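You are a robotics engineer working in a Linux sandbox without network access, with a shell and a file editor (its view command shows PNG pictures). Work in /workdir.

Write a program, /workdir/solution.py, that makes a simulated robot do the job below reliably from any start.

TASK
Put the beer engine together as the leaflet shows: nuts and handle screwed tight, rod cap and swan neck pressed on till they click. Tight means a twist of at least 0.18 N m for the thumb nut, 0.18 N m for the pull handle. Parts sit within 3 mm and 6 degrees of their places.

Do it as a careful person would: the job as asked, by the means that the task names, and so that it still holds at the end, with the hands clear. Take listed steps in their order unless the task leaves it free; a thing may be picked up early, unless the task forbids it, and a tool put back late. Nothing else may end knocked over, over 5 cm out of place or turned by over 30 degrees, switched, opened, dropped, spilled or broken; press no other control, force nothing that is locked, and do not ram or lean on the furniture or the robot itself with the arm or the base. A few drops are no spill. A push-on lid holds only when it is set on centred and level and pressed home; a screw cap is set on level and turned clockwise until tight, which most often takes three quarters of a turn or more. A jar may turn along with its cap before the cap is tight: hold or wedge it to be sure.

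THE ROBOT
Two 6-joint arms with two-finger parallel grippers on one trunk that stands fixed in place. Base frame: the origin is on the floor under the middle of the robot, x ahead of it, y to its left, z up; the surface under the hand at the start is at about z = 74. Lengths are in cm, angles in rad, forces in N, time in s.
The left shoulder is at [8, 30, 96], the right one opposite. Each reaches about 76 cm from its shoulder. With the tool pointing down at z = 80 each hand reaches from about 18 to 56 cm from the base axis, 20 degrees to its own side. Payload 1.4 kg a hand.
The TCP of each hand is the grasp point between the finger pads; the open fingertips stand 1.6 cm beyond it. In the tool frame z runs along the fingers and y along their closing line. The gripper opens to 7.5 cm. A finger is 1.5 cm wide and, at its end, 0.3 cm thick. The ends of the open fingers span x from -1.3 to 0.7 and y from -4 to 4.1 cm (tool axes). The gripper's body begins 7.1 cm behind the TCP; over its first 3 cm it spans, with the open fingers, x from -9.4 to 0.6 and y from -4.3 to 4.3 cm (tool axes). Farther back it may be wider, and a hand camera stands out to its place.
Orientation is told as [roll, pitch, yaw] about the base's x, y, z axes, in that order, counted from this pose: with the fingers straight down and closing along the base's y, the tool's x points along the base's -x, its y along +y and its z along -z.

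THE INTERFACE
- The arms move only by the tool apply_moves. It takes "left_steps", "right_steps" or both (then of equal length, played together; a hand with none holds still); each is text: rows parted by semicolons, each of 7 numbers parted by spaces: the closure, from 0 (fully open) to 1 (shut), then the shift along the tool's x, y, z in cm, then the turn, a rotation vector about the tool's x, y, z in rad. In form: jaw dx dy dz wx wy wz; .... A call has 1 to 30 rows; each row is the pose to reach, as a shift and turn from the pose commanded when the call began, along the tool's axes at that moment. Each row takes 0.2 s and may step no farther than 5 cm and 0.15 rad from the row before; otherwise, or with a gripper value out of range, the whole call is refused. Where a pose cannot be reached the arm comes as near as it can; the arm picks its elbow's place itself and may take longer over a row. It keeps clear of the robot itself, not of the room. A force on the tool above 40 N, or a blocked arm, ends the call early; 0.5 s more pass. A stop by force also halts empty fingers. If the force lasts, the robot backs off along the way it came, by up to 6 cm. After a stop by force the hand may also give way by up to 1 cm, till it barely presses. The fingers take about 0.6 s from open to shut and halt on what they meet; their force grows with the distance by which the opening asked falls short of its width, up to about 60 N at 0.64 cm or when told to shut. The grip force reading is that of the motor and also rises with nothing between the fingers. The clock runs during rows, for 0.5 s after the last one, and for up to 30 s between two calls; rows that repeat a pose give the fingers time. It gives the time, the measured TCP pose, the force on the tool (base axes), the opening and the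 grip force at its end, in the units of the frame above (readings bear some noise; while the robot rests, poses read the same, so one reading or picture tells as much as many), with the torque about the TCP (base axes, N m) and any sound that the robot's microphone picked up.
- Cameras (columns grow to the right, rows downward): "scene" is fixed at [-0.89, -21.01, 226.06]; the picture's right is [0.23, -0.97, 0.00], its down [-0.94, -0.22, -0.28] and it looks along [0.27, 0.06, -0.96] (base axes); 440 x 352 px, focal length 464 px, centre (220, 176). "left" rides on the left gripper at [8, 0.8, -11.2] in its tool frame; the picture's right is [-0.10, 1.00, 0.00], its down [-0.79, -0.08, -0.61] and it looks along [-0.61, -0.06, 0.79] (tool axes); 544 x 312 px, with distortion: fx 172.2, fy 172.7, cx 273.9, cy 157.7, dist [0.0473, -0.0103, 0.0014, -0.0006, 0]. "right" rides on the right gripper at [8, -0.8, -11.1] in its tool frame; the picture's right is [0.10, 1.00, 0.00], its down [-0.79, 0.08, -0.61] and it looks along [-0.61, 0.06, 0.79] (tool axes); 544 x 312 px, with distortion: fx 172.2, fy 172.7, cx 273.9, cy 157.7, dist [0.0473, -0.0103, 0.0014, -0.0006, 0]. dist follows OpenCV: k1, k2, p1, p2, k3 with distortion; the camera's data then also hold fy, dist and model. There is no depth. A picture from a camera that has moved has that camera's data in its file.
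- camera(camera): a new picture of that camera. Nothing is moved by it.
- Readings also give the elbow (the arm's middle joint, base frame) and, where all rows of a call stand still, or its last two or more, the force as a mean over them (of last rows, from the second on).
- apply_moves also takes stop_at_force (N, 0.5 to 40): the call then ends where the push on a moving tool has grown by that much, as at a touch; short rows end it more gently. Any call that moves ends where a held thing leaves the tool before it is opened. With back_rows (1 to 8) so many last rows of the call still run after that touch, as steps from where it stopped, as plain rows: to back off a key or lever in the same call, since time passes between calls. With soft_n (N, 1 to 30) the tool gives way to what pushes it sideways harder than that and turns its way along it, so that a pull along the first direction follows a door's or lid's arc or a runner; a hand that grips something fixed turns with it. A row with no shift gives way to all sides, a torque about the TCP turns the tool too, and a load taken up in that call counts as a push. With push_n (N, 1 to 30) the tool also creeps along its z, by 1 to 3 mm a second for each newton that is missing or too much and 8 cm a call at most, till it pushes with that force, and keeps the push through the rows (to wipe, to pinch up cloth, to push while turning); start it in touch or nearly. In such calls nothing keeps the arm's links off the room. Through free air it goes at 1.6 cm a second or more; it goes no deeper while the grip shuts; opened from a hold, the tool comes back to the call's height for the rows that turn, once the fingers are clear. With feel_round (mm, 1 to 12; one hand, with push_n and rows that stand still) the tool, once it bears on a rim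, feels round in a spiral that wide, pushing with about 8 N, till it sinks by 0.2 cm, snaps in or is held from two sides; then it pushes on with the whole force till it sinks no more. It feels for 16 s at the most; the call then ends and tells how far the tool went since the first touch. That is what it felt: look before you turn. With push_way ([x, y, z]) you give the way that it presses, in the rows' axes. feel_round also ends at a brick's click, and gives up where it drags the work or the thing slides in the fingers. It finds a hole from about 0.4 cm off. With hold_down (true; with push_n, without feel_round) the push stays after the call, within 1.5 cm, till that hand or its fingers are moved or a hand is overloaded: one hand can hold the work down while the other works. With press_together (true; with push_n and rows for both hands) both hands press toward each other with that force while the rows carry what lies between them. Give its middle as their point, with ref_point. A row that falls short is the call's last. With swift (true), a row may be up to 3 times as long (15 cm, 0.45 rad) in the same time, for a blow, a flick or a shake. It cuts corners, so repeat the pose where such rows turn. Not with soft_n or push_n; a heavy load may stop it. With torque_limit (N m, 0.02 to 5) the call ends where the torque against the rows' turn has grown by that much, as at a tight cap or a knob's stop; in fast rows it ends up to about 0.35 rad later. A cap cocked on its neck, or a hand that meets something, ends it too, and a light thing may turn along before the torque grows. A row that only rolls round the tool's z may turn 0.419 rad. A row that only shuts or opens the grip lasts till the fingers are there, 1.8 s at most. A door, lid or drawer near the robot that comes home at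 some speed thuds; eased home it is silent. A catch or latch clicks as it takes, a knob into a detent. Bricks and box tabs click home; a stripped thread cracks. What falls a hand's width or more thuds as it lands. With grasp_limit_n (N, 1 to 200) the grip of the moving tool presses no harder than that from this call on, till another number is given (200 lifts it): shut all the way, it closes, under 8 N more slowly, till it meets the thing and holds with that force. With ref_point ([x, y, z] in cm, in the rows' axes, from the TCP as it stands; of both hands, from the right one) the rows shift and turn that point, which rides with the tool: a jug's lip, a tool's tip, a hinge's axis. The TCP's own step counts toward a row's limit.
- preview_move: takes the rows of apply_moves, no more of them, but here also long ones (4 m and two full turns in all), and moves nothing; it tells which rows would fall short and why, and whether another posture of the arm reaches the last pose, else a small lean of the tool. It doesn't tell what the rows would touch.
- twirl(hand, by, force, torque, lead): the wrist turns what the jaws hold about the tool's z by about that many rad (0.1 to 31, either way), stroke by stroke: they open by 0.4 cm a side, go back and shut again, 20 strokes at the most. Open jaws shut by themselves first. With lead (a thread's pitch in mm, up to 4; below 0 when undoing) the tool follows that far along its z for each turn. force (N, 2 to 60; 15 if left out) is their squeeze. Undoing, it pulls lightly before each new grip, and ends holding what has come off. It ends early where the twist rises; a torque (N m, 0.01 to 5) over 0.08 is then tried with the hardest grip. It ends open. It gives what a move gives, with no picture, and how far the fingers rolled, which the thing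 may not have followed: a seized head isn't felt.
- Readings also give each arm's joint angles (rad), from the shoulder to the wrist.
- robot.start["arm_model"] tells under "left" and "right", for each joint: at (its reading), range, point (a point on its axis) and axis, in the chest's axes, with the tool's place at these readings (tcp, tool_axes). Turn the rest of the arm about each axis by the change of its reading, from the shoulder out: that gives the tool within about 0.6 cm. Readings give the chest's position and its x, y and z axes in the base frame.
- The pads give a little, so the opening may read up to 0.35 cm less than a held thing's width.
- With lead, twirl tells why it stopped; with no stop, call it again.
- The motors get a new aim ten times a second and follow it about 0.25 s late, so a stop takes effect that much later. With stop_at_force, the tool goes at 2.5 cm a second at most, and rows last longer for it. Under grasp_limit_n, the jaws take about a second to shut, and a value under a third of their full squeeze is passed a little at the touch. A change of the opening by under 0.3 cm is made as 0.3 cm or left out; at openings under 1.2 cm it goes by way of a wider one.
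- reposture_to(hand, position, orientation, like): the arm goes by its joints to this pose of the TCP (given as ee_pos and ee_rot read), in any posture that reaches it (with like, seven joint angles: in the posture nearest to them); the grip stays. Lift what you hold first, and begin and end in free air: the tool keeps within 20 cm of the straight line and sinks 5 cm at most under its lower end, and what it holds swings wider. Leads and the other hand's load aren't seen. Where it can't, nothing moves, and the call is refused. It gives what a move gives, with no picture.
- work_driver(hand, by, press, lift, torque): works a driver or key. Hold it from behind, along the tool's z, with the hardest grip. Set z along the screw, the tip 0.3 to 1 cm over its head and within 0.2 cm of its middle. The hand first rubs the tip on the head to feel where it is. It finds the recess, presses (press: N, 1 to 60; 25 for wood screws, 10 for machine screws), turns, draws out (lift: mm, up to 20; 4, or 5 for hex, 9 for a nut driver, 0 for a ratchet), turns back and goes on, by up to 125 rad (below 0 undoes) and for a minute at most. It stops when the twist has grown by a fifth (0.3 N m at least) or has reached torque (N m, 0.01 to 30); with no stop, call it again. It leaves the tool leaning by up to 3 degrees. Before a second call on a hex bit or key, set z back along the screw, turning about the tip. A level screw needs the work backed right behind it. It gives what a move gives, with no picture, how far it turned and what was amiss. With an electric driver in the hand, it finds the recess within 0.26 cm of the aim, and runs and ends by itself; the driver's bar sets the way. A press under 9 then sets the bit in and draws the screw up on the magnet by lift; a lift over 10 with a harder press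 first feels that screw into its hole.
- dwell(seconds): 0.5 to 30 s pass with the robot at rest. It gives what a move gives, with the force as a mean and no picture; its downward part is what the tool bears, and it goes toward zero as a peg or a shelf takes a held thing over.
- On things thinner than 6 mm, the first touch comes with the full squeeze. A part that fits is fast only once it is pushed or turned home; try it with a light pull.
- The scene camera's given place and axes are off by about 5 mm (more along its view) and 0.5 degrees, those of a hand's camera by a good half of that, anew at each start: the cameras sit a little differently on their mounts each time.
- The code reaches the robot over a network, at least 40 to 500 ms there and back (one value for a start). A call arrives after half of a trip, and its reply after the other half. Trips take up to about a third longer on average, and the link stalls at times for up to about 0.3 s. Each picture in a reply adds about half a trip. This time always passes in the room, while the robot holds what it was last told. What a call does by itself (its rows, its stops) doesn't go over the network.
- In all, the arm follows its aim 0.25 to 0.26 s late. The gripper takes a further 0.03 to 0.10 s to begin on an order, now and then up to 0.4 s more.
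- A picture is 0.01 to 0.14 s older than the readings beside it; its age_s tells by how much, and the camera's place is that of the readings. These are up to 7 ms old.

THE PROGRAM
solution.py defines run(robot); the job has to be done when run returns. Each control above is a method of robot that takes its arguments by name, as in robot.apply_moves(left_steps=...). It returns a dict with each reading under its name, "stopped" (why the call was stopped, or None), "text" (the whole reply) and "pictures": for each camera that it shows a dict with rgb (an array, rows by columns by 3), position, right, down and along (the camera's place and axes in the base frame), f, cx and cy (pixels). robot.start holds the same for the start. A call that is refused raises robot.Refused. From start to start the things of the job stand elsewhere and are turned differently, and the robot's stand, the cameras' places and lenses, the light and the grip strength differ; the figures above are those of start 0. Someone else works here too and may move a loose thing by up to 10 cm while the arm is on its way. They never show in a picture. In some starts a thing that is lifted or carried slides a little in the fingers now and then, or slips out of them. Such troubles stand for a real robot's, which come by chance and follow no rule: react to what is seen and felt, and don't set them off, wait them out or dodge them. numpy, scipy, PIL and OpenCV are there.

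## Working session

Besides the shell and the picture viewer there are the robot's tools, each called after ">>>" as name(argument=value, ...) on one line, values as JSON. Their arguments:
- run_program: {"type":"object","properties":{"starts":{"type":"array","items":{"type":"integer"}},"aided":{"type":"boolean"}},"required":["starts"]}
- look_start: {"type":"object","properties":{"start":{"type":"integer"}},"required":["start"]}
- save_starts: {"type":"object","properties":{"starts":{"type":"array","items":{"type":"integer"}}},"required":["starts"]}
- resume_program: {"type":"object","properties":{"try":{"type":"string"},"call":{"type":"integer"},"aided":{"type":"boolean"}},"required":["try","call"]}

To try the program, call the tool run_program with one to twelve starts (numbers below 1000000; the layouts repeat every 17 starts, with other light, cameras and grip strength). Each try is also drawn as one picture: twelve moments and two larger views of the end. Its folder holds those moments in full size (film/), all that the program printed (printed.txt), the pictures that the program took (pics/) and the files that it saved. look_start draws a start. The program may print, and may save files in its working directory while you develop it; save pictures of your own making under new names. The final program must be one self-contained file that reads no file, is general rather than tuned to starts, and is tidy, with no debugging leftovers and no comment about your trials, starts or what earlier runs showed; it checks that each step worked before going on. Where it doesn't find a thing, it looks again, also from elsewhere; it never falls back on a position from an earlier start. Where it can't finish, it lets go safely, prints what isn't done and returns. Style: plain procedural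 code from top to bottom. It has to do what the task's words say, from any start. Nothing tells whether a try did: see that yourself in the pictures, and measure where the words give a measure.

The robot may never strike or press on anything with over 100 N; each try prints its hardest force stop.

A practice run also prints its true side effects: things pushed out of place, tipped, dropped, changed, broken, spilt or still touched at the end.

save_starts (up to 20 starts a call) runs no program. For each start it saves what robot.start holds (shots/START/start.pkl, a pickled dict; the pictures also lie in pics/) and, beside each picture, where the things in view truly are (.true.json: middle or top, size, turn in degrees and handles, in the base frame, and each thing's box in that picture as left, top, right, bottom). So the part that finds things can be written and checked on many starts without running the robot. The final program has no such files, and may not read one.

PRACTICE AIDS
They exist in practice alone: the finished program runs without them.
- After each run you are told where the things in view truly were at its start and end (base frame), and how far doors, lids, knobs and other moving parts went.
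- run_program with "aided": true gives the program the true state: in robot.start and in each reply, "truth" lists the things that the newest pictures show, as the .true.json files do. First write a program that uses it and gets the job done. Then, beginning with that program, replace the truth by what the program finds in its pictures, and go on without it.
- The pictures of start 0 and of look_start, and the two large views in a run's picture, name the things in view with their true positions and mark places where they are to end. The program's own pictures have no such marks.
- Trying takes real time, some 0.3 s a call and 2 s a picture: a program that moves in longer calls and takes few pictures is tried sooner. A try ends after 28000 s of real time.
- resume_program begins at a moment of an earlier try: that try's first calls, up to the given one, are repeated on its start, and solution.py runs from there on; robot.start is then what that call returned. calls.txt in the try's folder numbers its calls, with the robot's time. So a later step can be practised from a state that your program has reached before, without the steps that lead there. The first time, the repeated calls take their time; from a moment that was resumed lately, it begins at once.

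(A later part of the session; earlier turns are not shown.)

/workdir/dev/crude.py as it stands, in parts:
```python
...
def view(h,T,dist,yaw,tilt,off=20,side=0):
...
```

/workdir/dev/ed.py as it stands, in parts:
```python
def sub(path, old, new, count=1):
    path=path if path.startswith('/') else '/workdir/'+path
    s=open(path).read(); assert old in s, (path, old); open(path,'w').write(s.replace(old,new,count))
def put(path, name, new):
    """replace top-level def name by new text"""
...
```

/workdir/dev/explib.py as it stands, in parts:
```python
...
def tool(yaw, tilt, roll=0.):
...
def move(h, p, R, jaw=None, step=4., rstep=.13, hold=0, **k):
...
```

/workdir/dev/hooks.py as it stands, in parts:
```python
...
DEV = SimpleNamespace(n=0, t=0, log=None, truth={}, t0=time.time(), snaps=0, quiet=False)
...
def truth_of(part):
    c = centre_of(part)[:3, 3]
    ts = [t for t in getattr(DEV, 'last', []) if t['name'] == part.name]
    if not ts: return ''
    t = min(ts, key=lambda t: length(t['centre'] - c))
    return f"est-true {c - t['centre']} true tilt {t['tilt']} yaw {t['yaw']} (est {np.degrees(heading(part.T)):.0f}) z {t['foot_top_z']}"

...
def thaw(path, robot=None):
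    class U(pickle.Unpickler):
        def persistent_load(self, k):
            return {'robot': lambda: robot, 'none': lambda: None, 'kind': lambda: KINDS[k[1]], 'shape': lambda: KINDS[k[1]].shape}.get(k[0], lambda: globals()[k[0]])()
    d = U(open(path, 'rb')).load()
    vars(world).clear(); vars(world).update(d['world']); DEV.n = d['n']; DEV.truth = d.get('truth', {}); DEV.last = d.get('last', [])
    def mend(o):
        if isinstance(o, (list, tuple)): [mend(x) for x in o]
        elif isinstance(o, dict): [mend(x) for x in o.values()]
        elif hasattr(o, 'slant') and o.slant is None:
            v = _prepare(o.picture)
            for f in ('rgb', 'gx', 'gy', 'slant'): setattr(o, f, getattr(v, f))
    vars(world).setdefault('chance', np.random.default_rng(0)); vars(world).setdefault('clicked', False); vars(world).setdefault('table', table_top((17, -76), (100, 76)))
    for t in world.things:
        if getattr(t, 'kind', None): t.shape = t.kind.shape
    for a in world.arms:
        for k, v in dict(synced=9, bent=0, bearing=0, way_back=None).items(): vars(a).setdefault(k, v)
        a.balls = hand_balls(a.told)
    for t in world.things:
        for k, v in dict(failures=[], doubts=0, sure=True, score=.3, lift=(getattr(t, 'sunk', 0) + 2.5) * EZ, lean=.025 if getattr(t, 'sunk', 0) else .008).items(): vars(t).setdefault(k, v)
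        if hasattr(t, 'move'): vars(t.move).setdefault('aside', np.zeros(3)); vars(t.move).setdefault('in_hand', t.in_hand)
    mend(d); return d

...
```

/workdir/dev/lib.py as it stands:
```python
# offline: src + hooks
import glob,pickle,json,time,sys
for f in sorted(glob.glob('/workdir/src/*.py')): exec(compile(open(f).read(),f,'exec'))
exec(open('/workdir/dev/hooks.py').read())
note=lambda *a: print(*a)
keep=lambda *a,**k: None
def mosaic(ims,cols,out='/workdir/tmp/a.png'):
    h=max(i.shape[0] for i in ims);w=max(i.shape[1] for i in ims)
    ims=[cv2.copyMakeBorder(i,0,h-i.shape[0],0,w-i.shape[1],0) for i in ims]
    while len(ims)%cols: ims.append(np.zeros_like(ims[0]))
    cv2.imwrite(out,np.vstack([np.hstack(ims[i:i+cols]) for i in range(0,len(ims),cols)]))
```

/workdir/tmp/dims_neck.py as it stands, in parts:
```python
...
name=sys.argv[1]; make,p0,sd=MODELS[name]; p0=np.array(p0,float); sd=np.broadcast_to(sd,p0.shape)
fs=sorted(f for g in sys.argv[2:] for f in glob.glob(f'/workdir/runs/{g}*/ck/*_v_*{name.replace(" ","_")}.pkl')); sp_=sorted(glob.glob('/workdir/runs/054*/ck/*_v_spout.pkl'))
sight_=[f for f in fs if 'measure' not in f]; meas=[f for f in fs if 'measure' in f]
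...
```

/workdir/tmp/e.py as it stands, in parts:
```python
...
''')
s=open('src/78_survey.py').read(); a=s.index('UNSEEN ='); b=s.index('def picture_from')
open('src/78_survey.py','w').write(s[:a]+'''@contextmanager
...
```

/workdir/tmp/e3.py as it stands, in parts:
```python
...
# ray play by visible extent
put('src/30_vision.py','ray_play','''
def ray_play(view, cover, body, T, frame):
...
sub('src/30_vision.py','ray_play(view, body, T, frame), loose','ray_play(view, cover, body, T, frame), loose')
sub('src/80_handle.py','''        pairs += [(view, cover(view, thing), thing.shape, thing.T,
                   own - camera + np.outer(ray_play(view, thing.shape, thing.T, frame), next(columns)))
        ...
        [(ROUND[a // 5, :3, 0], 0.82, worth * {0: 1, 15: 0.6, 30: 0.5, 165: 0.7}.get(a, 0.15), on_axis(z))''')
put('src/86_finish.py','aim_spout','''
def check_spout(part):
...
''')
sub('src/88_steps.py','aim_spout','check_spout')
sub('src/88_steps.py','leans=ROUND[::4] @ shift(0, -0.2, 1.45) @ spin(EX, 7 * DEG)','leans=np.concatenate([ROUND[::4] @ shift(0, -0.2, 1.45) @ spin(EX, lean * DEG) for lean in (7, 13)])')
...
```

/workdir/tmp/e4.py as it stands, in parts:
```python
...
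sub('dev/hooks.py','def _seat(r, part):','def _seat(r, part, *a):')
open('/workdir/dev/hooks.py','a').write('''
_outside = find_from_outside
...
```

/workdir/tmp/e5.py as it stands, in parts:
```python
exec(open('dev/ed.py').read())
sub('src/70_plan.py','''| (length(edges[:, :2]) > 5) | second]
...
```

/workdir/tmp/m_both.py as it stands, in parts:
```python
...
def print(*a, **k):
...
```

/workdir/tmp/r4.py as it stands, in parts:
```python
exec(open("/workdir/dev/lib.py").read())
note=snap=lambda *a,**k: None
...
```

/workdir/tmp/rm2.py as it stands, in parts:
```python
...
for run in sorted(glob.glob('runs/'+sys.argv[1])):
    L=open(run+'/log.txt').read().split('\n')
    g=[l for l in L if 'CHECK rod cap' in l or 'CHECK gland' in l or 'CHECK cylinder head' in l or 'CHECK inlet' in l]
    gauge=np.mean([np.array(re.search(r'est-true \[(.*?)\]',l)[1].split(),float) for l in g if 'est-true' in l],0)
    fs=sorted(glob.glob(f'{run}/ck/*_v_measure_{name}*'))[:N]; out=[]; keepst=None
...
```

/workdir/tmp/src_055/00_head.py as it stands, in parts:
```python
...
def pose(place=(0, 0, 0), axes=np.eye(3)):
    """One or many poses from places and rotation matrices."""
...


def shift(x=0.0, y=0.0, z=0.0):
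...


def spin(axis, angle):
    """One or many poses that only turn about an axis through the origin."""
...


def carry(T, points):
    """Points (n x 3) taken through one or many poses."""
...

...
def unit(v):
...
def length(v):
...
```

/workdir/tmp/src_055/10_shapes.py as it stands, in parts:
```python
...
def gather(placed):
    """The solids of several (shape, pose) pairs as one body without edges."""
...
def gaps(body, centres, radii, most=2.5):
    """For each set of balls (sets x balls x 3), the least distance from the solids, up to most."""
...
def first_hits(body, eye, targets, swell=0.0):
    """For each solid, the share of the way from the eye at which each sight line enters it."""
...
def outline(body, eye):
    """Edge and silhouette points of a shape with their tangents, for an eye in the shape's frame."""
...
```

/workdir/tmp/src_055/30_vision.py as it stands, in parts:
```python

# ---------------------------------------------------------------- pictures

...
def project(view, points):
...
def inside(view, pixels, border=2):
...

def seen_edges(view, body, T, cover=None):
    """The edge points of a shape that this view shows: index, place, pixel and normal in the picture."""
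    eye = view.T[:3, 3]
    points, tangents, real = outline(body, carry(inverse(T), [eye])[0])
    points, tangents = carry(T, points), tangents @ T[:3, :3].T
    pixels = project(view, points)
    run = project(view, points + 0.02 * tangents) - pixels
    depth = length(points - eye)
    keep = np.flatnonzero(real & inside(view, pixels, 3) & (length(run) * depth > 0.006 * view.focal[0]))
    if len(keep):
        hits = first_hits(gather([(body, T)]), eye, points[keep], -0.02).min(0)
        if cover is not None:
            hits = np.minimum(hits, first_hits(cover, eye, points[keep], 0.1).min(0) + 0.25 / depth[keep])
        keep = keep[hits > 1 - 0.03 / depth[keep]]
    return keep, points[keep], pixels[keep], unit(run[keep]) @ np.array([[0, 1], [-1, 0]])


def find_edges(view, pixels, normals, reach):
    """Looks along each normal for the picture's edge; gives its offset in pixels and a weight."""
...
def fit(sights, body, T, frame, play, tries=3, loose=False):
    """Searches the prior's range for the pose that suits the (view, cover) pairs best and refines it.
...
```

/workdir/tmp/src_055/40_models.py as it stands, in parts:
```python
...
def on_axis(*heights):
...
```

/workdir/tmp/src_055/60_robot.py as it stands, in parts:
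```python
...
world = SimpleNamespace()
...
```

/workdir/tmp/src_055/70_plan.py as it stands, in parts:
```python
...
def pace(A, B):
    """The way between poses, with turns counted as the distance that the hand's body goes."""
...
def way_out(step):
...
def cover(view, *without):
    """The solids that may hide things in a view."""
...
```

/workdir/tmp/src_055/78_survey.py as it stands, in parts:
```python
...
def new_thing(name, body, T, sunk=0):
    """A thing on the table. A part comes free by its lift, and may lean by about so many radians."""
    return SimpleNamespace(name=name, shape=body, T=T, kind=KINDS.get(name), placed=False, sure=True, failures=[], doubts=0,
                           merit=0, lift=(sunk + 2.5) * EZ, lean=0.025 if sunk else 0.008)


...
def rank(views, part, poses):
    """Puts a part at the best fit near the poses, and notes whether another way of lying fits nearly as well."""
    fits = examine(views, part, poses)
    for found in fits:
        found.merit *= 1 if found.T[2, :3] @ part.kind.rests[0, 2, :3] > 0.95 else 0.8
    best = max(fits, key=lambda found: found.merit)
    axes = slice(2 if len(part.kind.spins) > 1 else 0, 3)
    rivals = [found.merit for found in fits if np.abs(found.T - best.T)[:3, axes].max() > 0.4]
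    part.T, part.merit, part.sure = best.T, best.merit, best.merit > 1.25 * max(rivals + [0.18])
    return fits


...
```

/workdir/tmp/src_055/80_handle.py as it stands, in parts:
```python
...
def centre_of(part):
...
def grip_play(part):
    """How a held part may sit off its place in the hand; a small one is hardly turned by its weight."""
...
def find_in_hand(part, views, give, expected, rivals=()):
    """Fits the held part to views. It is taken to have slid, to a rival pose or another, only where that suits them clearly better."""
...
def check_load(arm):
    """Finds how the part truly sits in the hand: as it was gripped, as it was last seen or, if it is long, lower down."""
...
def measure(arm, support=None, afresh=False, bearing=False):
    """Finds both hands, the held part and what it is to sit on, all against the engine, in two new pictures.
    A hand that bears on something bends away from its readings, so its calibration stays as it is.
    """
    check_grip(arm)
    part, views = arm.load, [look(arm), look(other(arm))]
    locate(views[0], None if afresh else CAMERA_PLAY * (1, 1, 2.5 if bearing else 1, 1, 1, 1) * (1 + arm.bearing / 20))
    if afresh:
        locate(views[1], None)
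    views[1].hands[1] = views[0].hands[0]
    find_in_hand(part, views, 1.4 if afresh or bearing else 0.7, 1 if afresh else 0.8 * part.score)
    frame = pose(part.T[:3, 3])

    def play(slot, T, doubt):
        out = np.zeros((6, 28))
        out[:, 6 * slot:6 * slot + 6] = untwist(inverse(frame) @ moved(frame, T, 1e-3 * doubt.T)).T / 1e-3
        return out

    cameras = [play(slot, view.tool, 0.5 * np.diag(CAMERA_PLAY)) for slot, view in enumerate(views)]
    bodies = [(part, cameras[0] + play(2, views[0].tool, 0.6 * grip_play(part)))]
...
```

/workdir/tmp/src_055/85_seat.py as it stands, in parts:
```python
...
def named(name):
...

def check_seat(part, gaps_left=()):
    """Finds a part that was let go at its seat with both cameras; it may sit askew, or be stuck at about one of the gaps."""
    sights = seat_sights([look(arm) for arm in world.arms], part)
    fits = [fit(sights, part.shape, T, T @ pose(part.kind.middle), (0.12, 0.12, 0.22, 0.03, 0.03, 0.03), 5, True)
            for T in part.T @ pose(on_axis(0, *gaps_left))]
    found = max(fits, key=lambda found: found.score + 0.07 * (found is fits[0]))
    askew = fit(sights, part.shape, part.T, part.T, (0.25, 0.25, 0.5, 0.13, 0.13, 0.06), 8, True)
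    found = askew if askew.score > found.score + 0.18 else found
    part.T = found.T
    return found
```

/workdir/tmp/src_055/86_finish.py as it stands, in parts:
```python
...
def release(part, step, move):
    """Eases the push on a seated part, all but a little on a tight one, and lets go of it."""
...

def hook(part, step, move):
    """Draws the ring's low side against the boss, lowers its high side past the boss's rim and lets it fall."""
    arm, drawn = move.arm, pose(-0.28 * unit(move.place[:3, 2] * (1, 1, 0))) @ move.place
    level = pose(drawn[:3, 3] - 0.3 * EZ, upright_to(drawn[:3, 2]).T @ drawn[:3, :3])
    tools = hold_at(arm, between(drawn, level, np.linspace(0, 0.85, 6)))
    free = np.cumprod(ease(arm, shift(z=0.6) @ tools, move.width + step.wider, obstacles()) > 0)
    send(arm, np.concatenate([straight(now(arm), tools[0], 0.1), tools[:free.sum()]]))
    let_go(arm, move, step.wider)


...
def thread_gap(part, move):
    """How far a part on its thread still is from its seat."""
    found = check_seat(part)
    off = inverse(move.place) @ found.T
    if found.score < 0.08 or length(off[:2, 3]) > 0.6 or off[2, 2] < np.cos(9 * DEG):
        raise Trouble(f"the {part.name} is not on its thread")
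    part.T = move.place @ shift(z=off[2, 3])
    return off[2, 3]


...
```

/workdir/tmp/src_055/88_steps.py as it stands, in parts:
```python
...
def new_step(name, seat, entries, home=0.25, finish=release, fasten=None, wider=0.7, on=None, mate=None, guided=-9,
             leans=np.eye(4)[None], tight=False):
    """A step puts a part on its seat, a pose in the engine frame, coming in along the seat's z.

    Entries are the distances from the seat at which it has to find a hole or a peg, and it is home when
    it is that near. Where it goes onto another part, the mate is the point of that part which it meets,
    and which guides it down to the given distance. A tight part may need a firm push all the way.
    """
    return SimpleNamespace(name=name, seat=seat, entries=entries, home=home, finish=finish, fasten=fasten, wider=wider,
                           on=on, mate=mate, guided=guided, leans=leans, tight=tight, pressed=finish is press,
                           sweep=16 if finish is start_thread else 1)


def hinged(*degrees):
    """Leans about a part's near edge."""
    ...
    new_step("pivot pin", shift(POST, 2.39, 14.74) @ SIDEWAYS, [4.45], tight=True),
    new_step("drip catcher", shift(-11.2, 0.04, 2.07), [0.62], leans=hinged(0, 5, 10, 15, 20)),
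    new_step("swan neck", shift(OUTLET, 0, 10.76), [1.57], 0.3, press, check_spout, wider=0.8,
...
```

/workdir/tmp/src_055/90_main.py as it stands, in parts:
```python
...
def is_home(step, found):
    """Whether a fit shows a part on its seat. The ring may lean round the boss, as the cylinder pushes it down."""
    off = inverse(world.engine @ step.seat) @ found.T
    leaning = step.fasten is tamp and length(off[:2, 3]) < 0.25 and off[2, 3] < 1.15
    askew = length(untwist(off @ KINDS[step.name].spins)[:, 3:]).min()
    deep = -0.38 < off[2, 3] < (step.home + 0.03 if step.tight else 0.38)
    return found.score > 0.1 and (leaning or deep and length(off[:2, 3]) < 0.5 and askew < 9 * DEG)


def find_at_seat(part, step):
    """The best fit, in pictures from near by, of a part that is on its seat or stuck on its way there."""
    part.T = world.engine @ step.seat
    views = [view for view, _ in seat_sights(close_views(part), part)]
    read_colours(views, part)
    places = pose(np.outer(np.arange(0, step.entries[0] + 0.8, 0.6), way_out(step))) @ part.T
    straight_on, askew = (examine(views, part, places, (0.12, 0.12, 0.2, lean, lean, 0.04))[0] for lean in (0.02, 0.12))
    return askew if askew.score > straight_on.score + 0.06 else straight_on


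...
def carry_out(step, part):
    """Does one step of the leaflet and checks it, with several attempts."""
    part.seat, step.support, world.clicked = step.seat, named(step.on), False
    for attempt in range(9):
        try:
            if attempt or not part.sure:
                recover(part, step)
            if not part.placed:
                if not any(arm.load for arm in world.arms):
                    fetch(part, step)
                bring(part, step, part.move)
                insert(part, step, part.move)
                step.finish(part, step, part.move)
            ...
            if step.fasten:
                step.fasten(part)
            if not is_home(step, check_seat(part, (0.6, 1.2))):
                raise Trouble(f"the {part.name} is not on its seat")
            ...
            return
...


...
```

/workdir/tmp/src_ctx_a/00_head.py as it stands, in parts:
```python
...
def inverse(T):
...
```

```bash
cd /workdir && sed -i "s#path=path if path.startswith('/') else '/workdir/'+path#path=path if path.startswith('/') else '/workdir/'+path if '.' in path else '/workdir/src/'+path+'.py'#" dev/ed.py && python3 - <<'E'
exec(open('dev/ed.py').read())
sub('78_survey','''                           merit=0, lift=''','''                           merit=0, move=None, lift=''')
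sub('78_survey','''    """Puts a part at the best fit near the poses, and notes whether another way of lying fits nearly as well."""''',
'''    """Puts a part at the best fit near the poses, and notes whether another way of lying fits nearly as well.

    A part that no hand has held yet is likely to stand upright.
    """''')
sub('78_survey','found.merit *= 1 if found.T[2, :3]','found.merit *= 1 if part.move or found.T[2, :3]')
sub('85_seat','''def check_seat(part, gaps_left=()):
    """Finds a part that was let go at its seat with both cameras; it may sit askew, or be stuck at about one of the gaps."""''',
'''def check_seat(part, stuck=(), rise=0.5):
    """Finds a part that was let go at its seat with both cameras. It may be in one of the stuck poses, or askew and risen."""''')
sub('85_seat','for T in part.T @ pose(on_axis(0, *gaps_left))]','for T in part.T @ [np.eye(4), *stuck]]')
sub('85_seat','found.score + 0.07 * (found is fits[0])','found.score + 0.05 * (found is fits[0])')
sub('85_seat','(0.25, 0.25, 0.5, 0.13, 0.13, 0.06)','(0.25, 0.25, rise, 0.13, 0.13, 0.06)')
sub('86_finish','''    found = check_seat(part)
    off = inverse(move.place)''','''    found = check_seat(part, rise=0.2)
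    off = inverse(move.place)''')
sub('86_finish','''def hook(part, step, move):''','''def lodge(part, step, move):
    """Slides a leaning part's low side against its stops, so that its high side will fall in, and lets go of it."""
    lean = move.place[:3, 2] - way_out(step)
    move.aside = move.aside + 0.45 * lean / max(length(lean), 0.08)
    release(part, step, move)


def hook(part, step, move):''')
sub('88_steps','''             leans=np.eye(4)[None], tight=False):''','''             leans=np.eye(4)[None], tight=False, foot=(0, 0)):''')
sub('88_steps','''    and which guides it down to the given distance. A tight part may need a firm push all the way.
    """
''','''    and which guides it down to the given distance. A tight part may need a firm push all the way. A part
    with a broad foot, given by its half sizes, may get stuck with one edge up.
    """
    stuck = [] if finish is start_thread else [*pose(on_axis(0.6, 1.2))]
    stuck += [shift(z=entries[0] / 2) @ spin(axis, side * entries[0] / 2 / half)
              for axis, half in zip((EY, EX), foot) if half for side in (-1, 1)]
''')
sub('88_steps','''sweep=16 if finish is start_thread else 1)''','''foot=foot, stuck=stuck, sweep=16 if finish is start_thread else 1)''')
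sub('88_steps','[0.62], leans=hinged(0, 5, 10, 15, 20))','[0.62], 0.25, lodge, leans=hinged(0, 5, 10, 15, 20), foot=(5, 2.8))')
sub('90_main','deep = -0.38 < off[2, 3] < (','deep = -0.38 < off[2, 3] + np.abs(off[2, :2]) @ step.foot < (')
sub('90_main','''    places = pose(np.outer(np.arange(0, step.entries[0] + 0.8, 0.6), way_out(step))) @ part.T
''','''    places = part.T @ [*pose(on_axis(*np.arange(0, step.entries[0] + 0.8, 0.6))), *step.stuck[2:]]
''')
sub('90_main','''    """Does one step of the leaflet and checks it, with several attempts."""
    part.seat, step.support, world.clicked = step.seat, named(step.on), False
''','''    """Does one step of the leaflet and checks it, with several attempts. Two looks from near by outweigh a failed check."""
    part.seat, step.support, world.clicked, seen_home = step.seat, named(step.on), False, 0
''')
sub('90_main','''            if not part.placed:
                if not any''','''            seen_home = seen_home + 1 if part.placed and not step.fasten else 0
            if not part.placed:
                if not any''')
sub('90_main','if not is_home(step, check_seat(part, (0.6, 1.2))):','if seen_home < 2 and not is_home(step, check_seat(part, step.stuck, 0.5 if step.stuck else 0.2)):')
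sub('80_handle','''    find_in_hand(part, views, 1.4 if afresh or bearing else 0.7, 1 if afresh else 0.8 * part.score)
''','''    as_gripped = [views[0].tool @ inverse(part.move.G)] * int(pace(inverse(part.in_hand), part.move.G) > 1)
    find_in_hand(part, views, 1.4 if afresh or bearing else 0.7, 1 if afresh else 0.8 * part.score, as_gripped)
''')
sub('dev/hooks.py',"dict(failures=[], doubts=0,","dict(move=None, failures=[], doubts=0,")
sub('dev/hooks.py',"if hasattr(t, 'move'):","if t.move:")
E
cat > tmp/rv.py <<'E'
# replays measurements whose grip was far from the planned one
exec(open("/workdir/dev/lib.py").read())
note=snap=lambda *a,**k: None
for run in sorted(glob.glob('runs/05[2-5]_*')):
    L=open(run+'/log.txt').read().split('\n')
    g=[l for l in L if 'CHECK rod cap' in l or 'CHECK gland' in l or 'CHECK cylinder head' in l or 'CHECK inlet' in l]
    gauge=np.mean([np.array(re.search(r'est-true \[(.*?)\]',l)[1].split(),float) for l in g if 'est-true' in l],0)
    for l in L:
        m=re.match(r'\[(\d+) .*INHAND (.*?) \[(.*?)\] \[(.*?)\]',l)
        if not m: continue
        a,b=np.array(m[3].split(),float),np.array(m[4].split(),float)
        if length(a)<.7 and length(b)<6: continue
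        d=thaw(glob.glob(f'{run}/ck/{int(m[1]):04d}_v_measure*')[0]); part,views,sup=d['part'],d['views'],d['support']; arm=views[0].arm
        t=[t for t in DEV.last if t['name']==part.name]
        if not t: continue
        t=min(t,key=lambda t: length(t['centre']-centre_of(part)[:3,3]))
        err=lambda: length(centre_of(part)[:3,3]-t['centre']-gauge)
        tilt=lambda: np.degrees(np.arccos(min(part.T[2,2],1)))
        old=err(); oldt=tilt()
        pics={v.arm.side:v.picture for v in views}
        call=lambda n,camera: {'pictures':pics}
        r=measure(arm,sup,afresh=True)
        print(run[5:].replace('start',''),DEV.n,part.name[-6:],f"slid {length(a):.1f} {length(b):.0f} old {old:.2f} t{oldt:.0f} new {err():.2f} t{tilt():.0f} tt{t['tilt']}",flush=True)
E
OMP_NUM_THREADS=1 python3 tmp/rv.py | paste - -
```

```text
052_18 589 d bush slid 0.5 15 old 0.42 t0 new 0.43 t1 tt14	052_18 957 handle slid 0.9 3 old 0.67 t4 new 0.57 t4 tt4
052_22 384 mb nut slid 0.3 6 old 0.24 t6 new 0.24 t7 tt1	052_23 788 atcher slid 1.1 1 old 0.11 t2 new 0.09 t2 tt2
052_30 1027 handle slid 0.9 15 old 0.43 t10 new 0.44 t11 tt11	052_37 835 atcher slid 1.2 0 old 0.26 t14 new 0.26 t14 tt14
052_41 835 atcher slid 0.4 8 old 0.11 t15 new 0.11 t15 tt15	052_45 408 mb nut slid 0.7 1 old 0.27 t0 new 0.29 t0 tt1
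052_45 852 n neck slid 0.9 7 old 0.56 t2 new 0.31 t5 tt9	052_48 445 mb nut slid 0.2 7 old 0.12 t6 new 0.13 t7 tt1
052_48 1047 atcher slid 1.3 2 old 0.17 t10 new 0.16 t10 tt10	052_48 1089 n neck slid 0.7 10 old 0.39 t2 new 0.41 t2 tt11
052_48 1211 p clip slid 0.8 4 old 0.13 t4 new 0.05 t3 tt2	053_39 196 piston slid 2.4 1 old 0.13 t2 new 0.13 t2 tt2
053_40 856 atcher slid 1.1 2 old 0.19 t3 new 0.20 t3 tt2	053_43 282 r head slid 0.5 7 old 0.21 t1 new 0.08 t3 tt4
053_49 399 r head slid 0.7 18 old 0.20 t2 new 0.20 t2 tt2	053_49 890 ot pin slid 0.2 12 old 0.69 t95 new 0.13 t89 tt89
053_51 766 atcher slid 0.8 1 old 0.18 t5 new 0.20 t4 tt5	054_54 715 er arm slid 0.2 6 old 0.22 t7 new 0.22 t7 tt2
054_54 862 atcher slid 1.2 1 old 0.18 t14 new 0.20 t14 tt14	054_54 1224 handle slid 0.8 9 old 0.43 t1 new 0.43 t2 tt1
054_56 433 mb nut slid 0.3 6 old 0.16 t6 new 0.16 t7 tt0	054_57 871 atcher slid 1.2 2 old 0.05 t5 new 0.03 t5 tt4
054_57 909 atcher slid 1.3 8 old 0.11 t1 new 0.11 t1 tt2	054_59 846 atcher slid 0.9 1 old 0.28 t14 new 0.19 t14 tt14
054_59 1050 n neck slid 0.3 8 old 0.20 t2 new 0.29 t1 tt0	054_61 738 er arm slid 0.4 6 old 0.27 t8 new 0.28 t8 tt1
054_61 993 atcher slid 0.4 26 old 0.06 t2 new 0.13 t2 tt2	054_65 826 atcher slid 0.7 2 old 0.18 t10 new 0.16 t10 tt9
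054_65 863 atcher slid 0.4 11 old 0.27 t9 new 0.28 t9 tt8	054_65 1168 handle slid 0.9 9 old 0.68 t1 new 0.69 t1 tt1
055_71 720 er arm slid 0.2 7 old 0.14 t8 new 0.14 t8 tt1	055_72 200 piston slid 2.2 2 old 0.06 t2 new 0.06 t2 tt2
055_72 440 mb nut slid 0.2 8 old 0.76 t9 new 0.76 t9 tt179	055_73 858 atcher slid 0.7 1 old 0.17 t9 new 0.15 t9 tt9
055_76 480 mb nut slid 0.1 6 old 0.17 t7 new 0.17 t7 tt0	055_76 932 atcher slid 1.4 2 old 0.09 t9 new 0.10 t9 tt10
055_77 255 r head slid 0.6 7 old 0.43 t8 new 0.43 t8 tt1	055_78 847 atcher slid 1.7 11 old 1.22 t11 new 1.22 t11 tt5
055_82 148 linder slid 2.3 4 old 2.23 t3 new 2.24 t3 tt1	055_82 187 linder slid 2.3 4 old 2.13 t3 new 2.14 t3 tt1
055_82 944 atcher slid 1.7 16 old 1.35 t18 new 1.35 t18 tt9	
```

```bash
cd /workdir && cat > tmp/rv2.py <<'E'
exec(open("/workdir/dev/lib.py").read())
note=snap=lambda *a,**k: None
def dedup(view,part,T,cov):
    _,pts,pix,nor=seen_edges(view,part.shape,T,cov)
    if not len(pts): return 0,0
    o,c=find_edges(view,pix,nor,1.4); s=c*np.exp(-(o/.9)**2)
    d=pix[:,None]-pix; across=np.abs((d*nor[:,None]).sum(2)); same=(across<1.5)&(length(d)<4)&(np.abs(nor@nor.T)>.9)
    far=length(pts[:,None]-pts)>.6+length(d)*length(pts-view.T[:3,3])/view.focal[0]
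    w=(same&~far).sum(1)/same.sum(1)
    return (w*s).sum(),w.sum()
for run in sorted(glob.glob('runs/05[2-5]_*')):
    L=open(run+'/log.txt').read().split('\n')
    g=[l for l in L if 'CHECK rod cap' in l or 'CHECK gland' in l or 'CHECK cylinder head' in l or 'CHECK inlet' in l]
    gauge=np.mean([np.array(re.search(r'est-true \[(.*?)\]',l)[1].split(),float) for l in g if 'est-true' in l],0)
    for l in L:
        m=re.match(r'\[(\d+) .*INHAND (.*?) \[(.*?)\] \[(.*?)\]',l)
        if not m: continue
        a,b=np.array(m[3].split(),float),np.array(m[4].split(),float)
        if length(a)<.7 and length(b)<6: continue
        d=thaw(glob.glob(f'{run}/ck/{int(m[1]):04d}_v_measure*')[0]); part,views,sup=d['part'],d['views'],d['support']; arm=views[0].arm
        t=[t for t in DEV.last if t['name']==part.name]
        if not t: continue
        t=min(t,key=lambda t: length(t['centre']-centre_of(part)[:3,3]))
        sights=[(v,cover(v,part)) for v in views]; tool=views[0].tool; out=[]
        for T,give in ((part.T,.5),(tool@inverse(part.move.G),1.4)):
            f=fit(sights,part.shape,T,tool,give*grip_play(part),4,True)
            e=length(carry(f.T,[part.kind.middle])[0]-t['centre']-gauge)
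            S=np.array([dedup(v,part,f.T,c) for v,c in sights])
            out.append(f"e{e:.1f} t{np.degrees(np.arccos(min(f.T[2,2],1))):.0f} {f.score:.2f}{f.scores.round(2)} n{f.counts} D{S[:,1].round().astype(int)}")
        print(re.sub(r' +',' ',f"{run[6:].replace('start','')} {part.name[-4:]} tt{t['tilt']} "+' | '.join(out)).replace('0.','.').replace('[ ','['),flush=True)
E
OMP_NUM_THREADS=1 python3 tmp/rv2.py
```

```text
52_18 bush tt14 e.4 t0 .36[.41 .24] n[70 42] D[38 30] | e.1 t14 .36[.39 .27] n[58 42] D[52 36]
52_18 ndle tt4 e.7 t4 .45[.36 .5 ] n[162 224] D[162 220] | e.6 t4 .33[.34 .32] n[170 225] D[170 223]
52_22 nut tt1 e.2 t6 .32[.38 .17] n[53 32] D[39 31] | e.1 t0 .24[.25 .18] n[50 26] D[44 28]
52_23 cher tt2 e.1 t2 .45[.51 .39] n[99 144] D[99 128] | e1.1 t1 .32[.26 .35] n[103 143] D[103 129]
52_30 ndle tt11 e.4 t11 .53[.59 .39] n[179 101] D[179 98] | e.5 t10 .52[.58 .37] n[178 104] D[178 103]
52_37 cher tt14 e.3 t14 .45[.54 .35] n[110 139] D[108 139] | e1.0 t14 .37[.38 .33] n[101 136] D[101 136]
52_41 cher tt15 e.1 t15 .49[.54 .44] n[60 129] D[60 131] | e.1 t16 .46[.53 .4 ] n[60 133] D[60 134]
52_45 nut tt1 e.3 t0 .52[.62 .26] n[60 33] D[60 31] | e.4 t1 .37[.52 .06] n[57 34] D[53 30]
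52_45 neck tt9 e.5 t2 .24[.28 .17] n[95 81] D[92 74] | e.3 t8 .25[.2 .29] n[99 105] D[96 97]
52_48 nut tt1 e.1 t6 .45[.49 .31] n[45 32] D[31 30] | e.1 t0 .35[.39 .22] n[44 31] D[38 29]
52_48 cher tt10 e.2 t10 .43[.41 .41] n[102 147] D[102 147] | e.4 t9 .35[.27 .39] n[99 146] D[99 146]
52_48 neck tt11 e.4 t2 .27[.26 .27] n[122 102] D[115 96] | e.3 t8 .30[.36 .2 ] n[125 99] D[124 90]
52_48 clip tt2 e.1 t4 .49[.46 .51] n[129 103] D[129 99] | e.1 t4 .48[.45 .49] n[129 103] D[128 100]
53_39 ston tt2 e.1 t2 .53[.5 .52] n[142 191] D[144 165] | e2.2 t2 .31[.22 .39] n[159 156] D[150 142]
53_40 cher tt2 e.2 t3 .39[.44 .34] n[100 139] D[100 124] | e.9 t2 .23[.23 .22] n[100 139] D[100 126]
53_43 head tt4 e.2 t1 .43[.73 .23] n[132 227] D[72 140] | e.2 t1 .43[.74 .23] n[132 228] D[71 141]
53_49 head tt2 e.2 t1 .38[.34 .41] n[188 196] D[182 155] | e.1 t4 .27[.28 .25] n[172 198] D[128 154]
53_49 pin tt89 e.7 t95 .24[.25 .21] n[52 66] D[47 61] | e.6 t90 .31[.06 .38] n[27 78] D[27 72]
53_51 cher tt5 e.2 t4 .46[.29 .57] n[83 103] D[82 102] | e.1 t5 .44[.35 .48] n[82 102] D[81 102]
54_54 arm tt2 e.2 t7 .58[.61 .53] n[202 210] D[169 177] | e.1 t2 .50[.49 .5 ] n[233 224] D[199 185]
54_54 cher tt14 e.2 t14 .45[.48 .4 ] n[114 133] D[112 133] | e1.0 t14 .28[.25 .29] n[113 138] D[112 138]
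54_54 ndle tt1 e.4 t1 .61[.58 .59] n[127 87] D[127 85] | e.4 t1 .59[.57 .58] n[127 88] D[127 86]
54_56 nut tt0 e.2 t7 .42[.48 .24] n[54 32] D[38 30] | e.0 t0 .32[.31 .28] n[51 30] D[45 29]
54_57 cher tt4 e.0 t5 .29[.41 .18] n[100 137] D[100 128] | e.9 t4 .22[.12 .28] n[109 140] D[109 133]
54_57 cher tt2 e.1 t1 .46[.54 .37] n[88 129] D[86 111] | e1.4 t8 .21[.13 .27] n[112 136] D[112 107]
54_59 cher tt14 e.3 t14 .45[.52 .38] n[110 139] D[110 138] | e.9 t14 .32[.31 .32] n[109 135] D[109 135]
54_59 neck tt0 e.2 t1 .34[.35 .26] n[145 39] D[145 39] | e.3 t2 .37[.4 .21] n[147 45] D[147 38]
54_61 arm tt1 e.3 t8 .64[.63 .62] n[208 177] D[171 149] | e.2 t6 .59[.58 .56] n[203 183] D[167 152]
54_61 cher tt2 e.1 t2 .46[.55 .36] n[94 126] D[94 126] | e.3 t22 .18[.15 .19] n[65 127] D[64 126]
54_65 cher tt9 e.2 t10 .43[.45 .39] n[107 146] D[107 144] | e.2 t10 .41[.41 .39] n[107 146] D[108 144]
54_65 cher tt8 e.3 t9 .37[.38 .35] n[87 130] D[70 131] | e.4 t10 .32[.36 .28] n[90 132] D[71 132]
54_65 ndle tt1 e.7 t1 .53[.59 .35] n[130 60] D[130 60] | e.7 t1 .53[.58 .36] n[132 58] D[131 58]
55_71 arm tt1 e.1 t8 .63[.63 .6 ] n[204 201] D[170 164] | e.1 t2 .54[.5 .57] n[235 208] D[200 168]
55_72 ston tt2 e.1 t2 .61[.65 .54] n[220 182] D[218 163] | e2.1 t2 .31[.26 .37] n[192 145] D[194 145]
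55_72 nut tt179 e.8 t9 .31[.39 .12] n[54 31] D[40 28] | e.6 t1 .26[.21 .29] n[50 27] D[47 27]
55_73 cher tt9 e.2 t9 .42[.37 .44] n[92 142] D[92 130] | e.2 t9 .40[.34 .42] n[92 142] D[92 130]
55_76 nut tt0 e.2 t7 .33[.41 .15] n[52 31] D[38 31] | e.1 t1 .26[.22 .25] n[49 25] D[43 25]
55_76 cher tt10 e.1 t9 .48[.44 .48] n[105 136] D[104 135] | e1.2 t11 .23[.19 .25] n[108 134] D[109 133]
55_77 head tt1 e.4 t8 .49[.74 .21] n[136 139] D[73 126] | e.1 t2 .47[.43 .48] n[123 126] D[106 122]
55_78 cher tt5 e1.2 t11 .34[.63 .12] n[91 139] D[71 139] | e.4 t4 .40[.32 .43] n[95 147] D[95 142]
55_82 nder tt1 e2.2 t3 .38[.44 .26] n[88 66] D[57 66] | e.1 t1 .39[.29 .47] n[96 85] D[94 75]
55_82 nder tt1 e2.1 t3 .36[.42 .25] n[86 70] D[54 66] | e.1 t1 .36[.27 .43] n[96 86] D[93 75]
55_82 cher tt9 e1.4 t18 .39[.63 .19] n[86 122] D[67 122] | e.5 t10 .35[.39 .3 ] n[98 146] D[99 146]
```

```bash
cd /workdir && head -20 src/00_head.py && cp -r src tmp/src_pre && python3 - <<'E'
exec(open('dev/ed.py').read())
sub('30_vision','''    return keep, points[keep], pixels[keep], unit(run[keep]) @ np.array([[0, 1], [-1, 0]])
''','''    normals = unit(run) @ np.array([[0, 1], [-1, 0]])
    keep = keep[~hidden_behind(pixels[keep], normals[keep], depth[keep])]
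    return keep, points[keep], pixels[keep], normals[keep]
''')
sub('30_vision','''def seen_edges(''','''def hidden_behind(pixels, normals, depth):
    """Which edge points fall on the line of a nearer edge, as with a face that is seen edge-on."""
    a, b = cKDTree(pixels).query_pairs(4, output_type="ndarray").T
    stacked = ((np.abs(np.sum((pixels[a] - pixels[b]) * normals[a], 1)) < 1.5) & (np.abs(depth[a] - depth[b]) > 0.8)
               & (np.abs(np.sum(normals[a] * normals[b], 1)) > 0.9))
    return np.isin(np.arange(len(pixels)), np.where(depth[a] > depth[b], a, b)[stacked])


def seen_edges(''')
E
grep -n "scipy" src/00_head.py; grep -n "def line" -A8 src/10_shapes.py; grep -n "def circle" -A8 src/10_shapes.py; grep -n "seen_edges" src/*.py
```

```text
"""Assembles the beer engine of the leaflet with two arms and their hand cameras.

Lengths are in cm, poses are 4 x 4 matrices, and "the engine frame" has its origin on the
table under the boss, x toward the post and y away from the name plate.
"""
import re
from contextlib import contextmanager, suppress
from types import SimpleNamespace

import cv2
import numpy as np
from numpy.linalg import inv as inverse
from scipy.sparse.csgraph import dijkstra
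from scipy.spatial.transform import Rotation

TABLE = 74.0
DEG = np.pi / 180
EX, EY, EZ = np.eye(3)


13:from scipy.sparse.csgraph import dijkstra
14:from scipy.spatial.transform import Rotation
37:def line(a, b):
38-    a, b = np.array(a, float), np.array(b, float)
39-    places = a + np.outer(stations(length(b - a), 1), b - a)
40-    return np.hstack([places, np.tile(unit(b - a), (len(places), 1))])
41-
42-
43-def stations(span, least):
44-    """Evenly spread shares of a span, a few millimetres apart."""
45-    n = max(least, int(round(span / (0.2 + span / 70))))
29:def circle(radius, at, stretch=1.0):
30-    """The edge of a hole or of an oval, as places and tangents."""
31-    a = stations(2 * np.pi * radius, 12) * 2 * np.pi
32-    places = radius * np.stack([np.cos(a), stretch * np.sin(a), 0 * a], 1)
33-    tangents = unit(np.stack([-np.sin(a), stretch * np.cos(a), 0 * a], 1))
34-    return np.hstack([carry(at, places), tangents @ at[:3, :3].T])
35-
36-
37-def line(a, b):
src/30_vision.py:59:def seen_edges(view, body, T, cover=None):
src/30_vision.py:126:            _, points, pixels, normals = seen_edges(view, body, moved(T, frame, play @ x), cover)
src/30_vision.py:146:    points = seen_edges(view, body, T, cover)[1]
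src/30_vision.py:160:        _, points, pixels, normals = seen_edges(view, body, T, cover)
```

```bash
cd /workdir && python3 - <<'E'
exec(open('dev/ed.py').read())
sub('00_head','from scipy.spatial.transform','from scipy.spatial import cKDTree\nfrom scipy.spatial.transform')
put('30_vision','hidden_behind','')
put('30_vision','seen_edges','''
def seen_edges(view, body, T, cover=None):
    """The edge points of a shape that this view shows: index, place, pixel and normal in the picture.

    Of two edges that fall on one line, as those of a face seen edge-on, only the nearer one counts.
    """
    eye = view.T[:3, 3]
    points, tangents, real = outline(body, carry(inverse(T), [eye])[0])
    points, tangents = carry(T, points), tangents @ T[:3, :3].T
    pixels = project(view, points)
    run = project(view, points + 0.02 * tangents) - pixels
    depth, normals = length(points - eye), unit(run) @ np.array([[0, 1], [-1, 0]])
    keep = np.flatnonzero(real & inside(view, pixels, 3) & (length(run) * depth > 0.006 * view.focal[0]))
    if len(keep):
        hits = first_hits(gather([(body, T)]), eye, points[keep], -0.02).min(0)
        if cover is not None:
            hits = np.minimum(hits, first_hits(cover, eye, points[keep], 0.1).min(0) + 0.25 / depth[keep])
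        keep = keep[hits > 1 - 0.03 / depth[keep]]
        a, b = keep[cKDTree(pixels[keep]).query_pairs(3.5, output_type="ndarray").T]
        stacked = ((np.abs(np.sum((pixels[a] - pixels[b]) * normals[a], 1)) < 1.5)
                   & (np.abs(np.sum(normals[a] * normals[b], 1)) > 0.9) & (length(np.cross(points[a] - points[b], tangents[a])) > 0.8))
        keep = np.setdiff1d(keep, np.where(depth[a] > depth[b], a, b)[stacked])
    return keep, points[keep], pixels[keep], normals[keep]
''')
E
cat > tmp/ev.py <<'E'
# ev.py srcdir out runglob : replays load checks and first measurements of every part, and the final checks
import glob,pickle,json,time,sys
for f in sorted(glob.glob(sys.argv[1]+'/*.py')): exec(compile(open(f).read(),f,'exec'))
exec(open('/workdir/dev/hooks.py').read())
note=snap=keep=lambda *a,**k: None
out=open(sys.argv[2],'w')
for run in sorted(glob.glob('runs/05[2-5]_*'))[::-1]:
    L=open(run+'/log.txt').read().split('\n')
    g=[l for l in L if 'CHECK rod cap' in l or 'CHECK gland' in l or 'CHECK cylinder head' in l or 'CHECK inlet' in l]
    gauge=np.mean([np.array(re.search(r'est-true \[(.*?)\]',l)[1].split(),float) for l in g if 'est-true' in l],0)
    cks=sorted(glob.glob(run+'/ck/*_v_*'))
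    for l in L:
        m=re.match(r'\[(\d+) .*INHAND (.*?) \[(.*?)\] \[(.*?)\]',l)
        if not m: continue
        a,b=np.array(m[3].split(),float),np.array(m[4].split(),float)
        slid=length(a)>.7 or length(b)>6
        if not slid and '055' not in run: continue
        i=cks.index(glob.glob(f'{run}/ck/{int(m[1]):04d}_v_measure*')[0])
        seq=[f for f in cks[i-1:i+3] if ('v_load' in f and f<cks[i] or 'v_measure' in f) and m[2].replace(' ','_') in f]
        st=None; first=True
        for f in seq:
            d=thaw(f); part,views=d['part'],d['views']; arm=views[0].arm; E=world.engine[:3,:3].T
            pics={v.arm.side:v.picture for v in views}
            call=lambda n,camera: {'pictures':pics}
            if st is None: part.in_hand=inverse(part.move.G)
            else: part.in_hand,part.score=st[:2]
            if 'v_load' in f:
                check_load(arm); check_load(arm); st=part.in_hand,part.score; continue
            for a_,s in zip(world.arms,[a.base for a in world.arms] if first else st[2]): a_.stand=s
            r=measure(arm,d['support'],afresh=first,bearing=arm.bearing>0); first=False
            st=part.in_hand,part.score,[a.stand for a in world.arms]
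            t=[t for t in DEV.last if t['name']==part.name]
            if not t: continue
            t=min(t,key=lambda t: length(t['centre']-centre_of(part)[:3,3]))
            print(json.dumps([run[5:],int(m[1]),DEV.n,part.name,bool(slid),(E@(centre_of(part)[:3,3]-t['centre']-gauge)).tolist(),float(np.degrees(np.arccos(min(part.T[2,2],1)))),t['tilt'],r.scores.tolist(),r.counts.tolist()]),file=out,flush=True)
E
export OMP_NUM_THREADS=1; (python3 tmp/ev.py tmp/src_pre tmp/ev_pre.txt > tmp/ev_pre.log 2>&1 &) ; cp -r src tmp/src_dd; timeout 560 python3 tmp/ev.py tmp/src_dd tmp/ev_dd.txt 2>&1 | tail -5; wc -l tmp/ev_*.txt; tail -1 tmp/ev_dd.txt | cut -c1-60
```

```text
   644 tmp/ev_dd.txt
   644 tmp/ev_pre.txt
  1288 total
["052_start18", 957, 963, "pull handle", true, [0.4386473632
```

```bash
cd /workdir && cat > tmp/evc.py <<'E'
import json,sys,numpy as np
D=[[json.loads(l) for l in open(f)] for f in sys.argv[1:]]
n=min(map(len,D)); D=[d[:n] for d in D]
for name in dict.fromkeys(r[3] for r in D[0]):
    s=f'{name:14}'
    for d in D:
        R=[r for r in d if r[3]==name and r[7]<170]; e=np.array([r[5] for r in R]); t=np.array([r[6]-r[7] for r in R])
        sc=np.array([(r[8][1],r[8][len(r[8])//2+1]) for r in R])
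        s+=f' | n{len(R)} xy {np.sqrt((e[:,:2]**2).sum(1).mean()):.2f} med {np.median(np.hypot(*e[:,:2].T)):.2f} z {np.sqrt((e[:,2]**2).mean()):.2f} t {np.sqrt((t**2).mean()):.1f} sc {sc[:,0].mean():.2f} {sc[:,1].mean():.2f}'
    print(s.replace('0.','.'))
seen=set()
for rs in zip(*D):
    bad=[np.linalg.norm(r[5])>.6 or abs(r[6]-r[7])>4.5 for r in rs]
    if any(bad) and rs[0][7]<170 and tuple(rs[0][:2]) not in seen:
        seen.add(tuple(rs[0][:2])); print(rs[0][0].replace('start',''),rs[0][2],rs[0][3],'tt',rs[0][7],*[f'| e{np.linalg.norm(r[5]):.1f} t{r[6]:.0f}' for r in rs])
E
python3 tmp/evc.py tmp/ev_pre.txt tmp/ev_dd.txt
```

```text
sealing ring   | n36 xy .16 med .08 z .13 t .8 sc .49 .41 | n36 xy .16 med .10 z .13 t .8 sc .49 .40
inlet poppet   | n36 xy .08 med .06 z .04 t .5 sc .38 .36 | n36 xy .08 med .07 z .06 t 1.2 sc .36 .35
pump cylinder  | n39 xy .21 med .12 z .50 t 1.2 sc .33 .41 | n39 xy .23 med .13 z .50 t 1.4 sc .33 .41
piston         | n40 xy .12 med .10 z .09 t .7 sc .59 .54 | n40 xy .12 med .10 z .10 t .7 sc .59 .55
cylinder head  | n42 xy .13 med .10 z .22 t 1.9 sc .59 .47 | n42 xy .12 med .08 z .20 t .9 sc .57 .45
thumb nut      | n81 xy .17 med .11 z .10 t 2.6 sc .45 .22 | n81 xy .16 med .11 z .05 t 1.2 sc .41 .22
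gland bush     | n39 xy .14 med .11 z .07 t .6 sc .48 .24 | n39 xy .14 med .12 z .06 t .6 sc .48 .22
rocker arm     | n39 xy .16 med .13 z .08 t 3.4 sc .56 .40 | n39 xy .10 med .08 z .07 t 1.5 sc .51 .42
rod cap        | n33 xy .13 med .09 z .06 t 1.1 sc .34 .35 | n33 xy .13 med .10 z .07 t .7 sc .35 .35
pivot pin      | n36 xy .24 med .15 z .06 t 2.3 sc .29 .36 | n36 xy .23 med .13 z .06 t 1.4 sc .29 .38
drip catcher   | n73 xy .36 med .13 z .43 t 2.5 sc .48 .36 | n73 xy .35 med .13 z .26 t 1.3 sc .47 .38
swan neck      | n51 xy .23 med .22 z .15 t 2.2 sc .46 .29 | n51 xy .24 med .23 z .13 t 2.2 sc .46 .29
pump clip      | n41 xy .14 med .12 z .06 t .9 sc .43 .43 | n41 xy .14 med .12 z .05 t .8 sc .44 .42
pull handle    | n55 xy .51 med .43 z .09 t .8 sc .57 .43 | n55 xy .51 med .43 z .09 t .8 sc .57 .44
055_82 148 pump cylinder tt 1 | e2.2 t3 | e2.1 t6
055_82 187 pump cylinder tt 1 | e2.1 t3 | e2.2 t4
055_82 944 drip catcher tt 9 | e1.4 t18 | e0.1 t9
055_82 1249 pull handle tt 2 | e0.7 t4 | e0.7 t4
055_82 1256 pull handle tt 2 | e0.6 t4 | e0.6 t4
055_78 172 pump cylinder tt 1 | e0.6 t4 | e0.6 t4
055_78 717 rocker arm tt 1 | e0.2 t6 | e0.1 t2
055_78 847 drip catcher tt 5 | e1.2 t11 | e0.1 t4
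055_77 255 cylinder head tt 1 | e0.4 t8 | e0.2 t2
055_76 404 thumb nut tt 5 | e0.3 t0 | e0.2 t7
055_76 480 thumb nut tt 0 | e0.2 t7 | e0.1 t1
055_76 784 rocker arm tt 5 | e0.2 t0 | e0.1 t6
055_76 1085 pull handle tt 2 | e0.7 t2 | e0.7 t2
055_76 1092 pull handle tt 2 | e0.7 t2 | e0.7 t2
055_73 398 thumb nut tt 5 | e0.3 t0 | e0.2 t7
055_72 304 thumb nut tt 0 | e0.3 t6 | e0.2 t0
055_71 720 rocker arm tt 1 | e0.1 t8 | e0.1 t1
055_69 126 inlet poppet tt 0 | e0.1 t0 | e0.1 t7
055_69 1004 pull handle tt 1 | e0.8 t2 | e0.8 t2
055_69 1011 pull handle tt 1 | e0.8 t2 | e0.8 t2
054_65 1168 pull handle tt 1 | e0.7 t1 | e0.7 t1
054_61 738 rocker arm tt 1 | e0.3 t8 | e0.1 t2
054_57 871 drip catcher tt 4 | e0.4 t6 | e0.6 t7
054_57 909 drip catcher tt 2 | e1.8 t6 | e1.8 t6
054_56 433 thumb nut tt 0 | e0.2 t6 | e0.0 t0
054_54 715 rocker arm tt 2 | e0.2 t7 | e0.1 t1
053_49 890 pivot pin tt 89 | e0.7 t96 | e0.7 t90
053_40 856 drip catcher tt 2 | e0.8 t3 | e0.8 t3
052_48 445 thumb nut tt 1 | e0.1 t6 | e0.2 t1
052_48 1095 swan neck tt 10 | e0.3 t6 | e0.2 t5
052_22 384 thumb nut tt 1 | e0.2 t6 | e0.0 t0
052_18 957 pull handle tt 4 | e0.6 t4 | e0.6 t4
```

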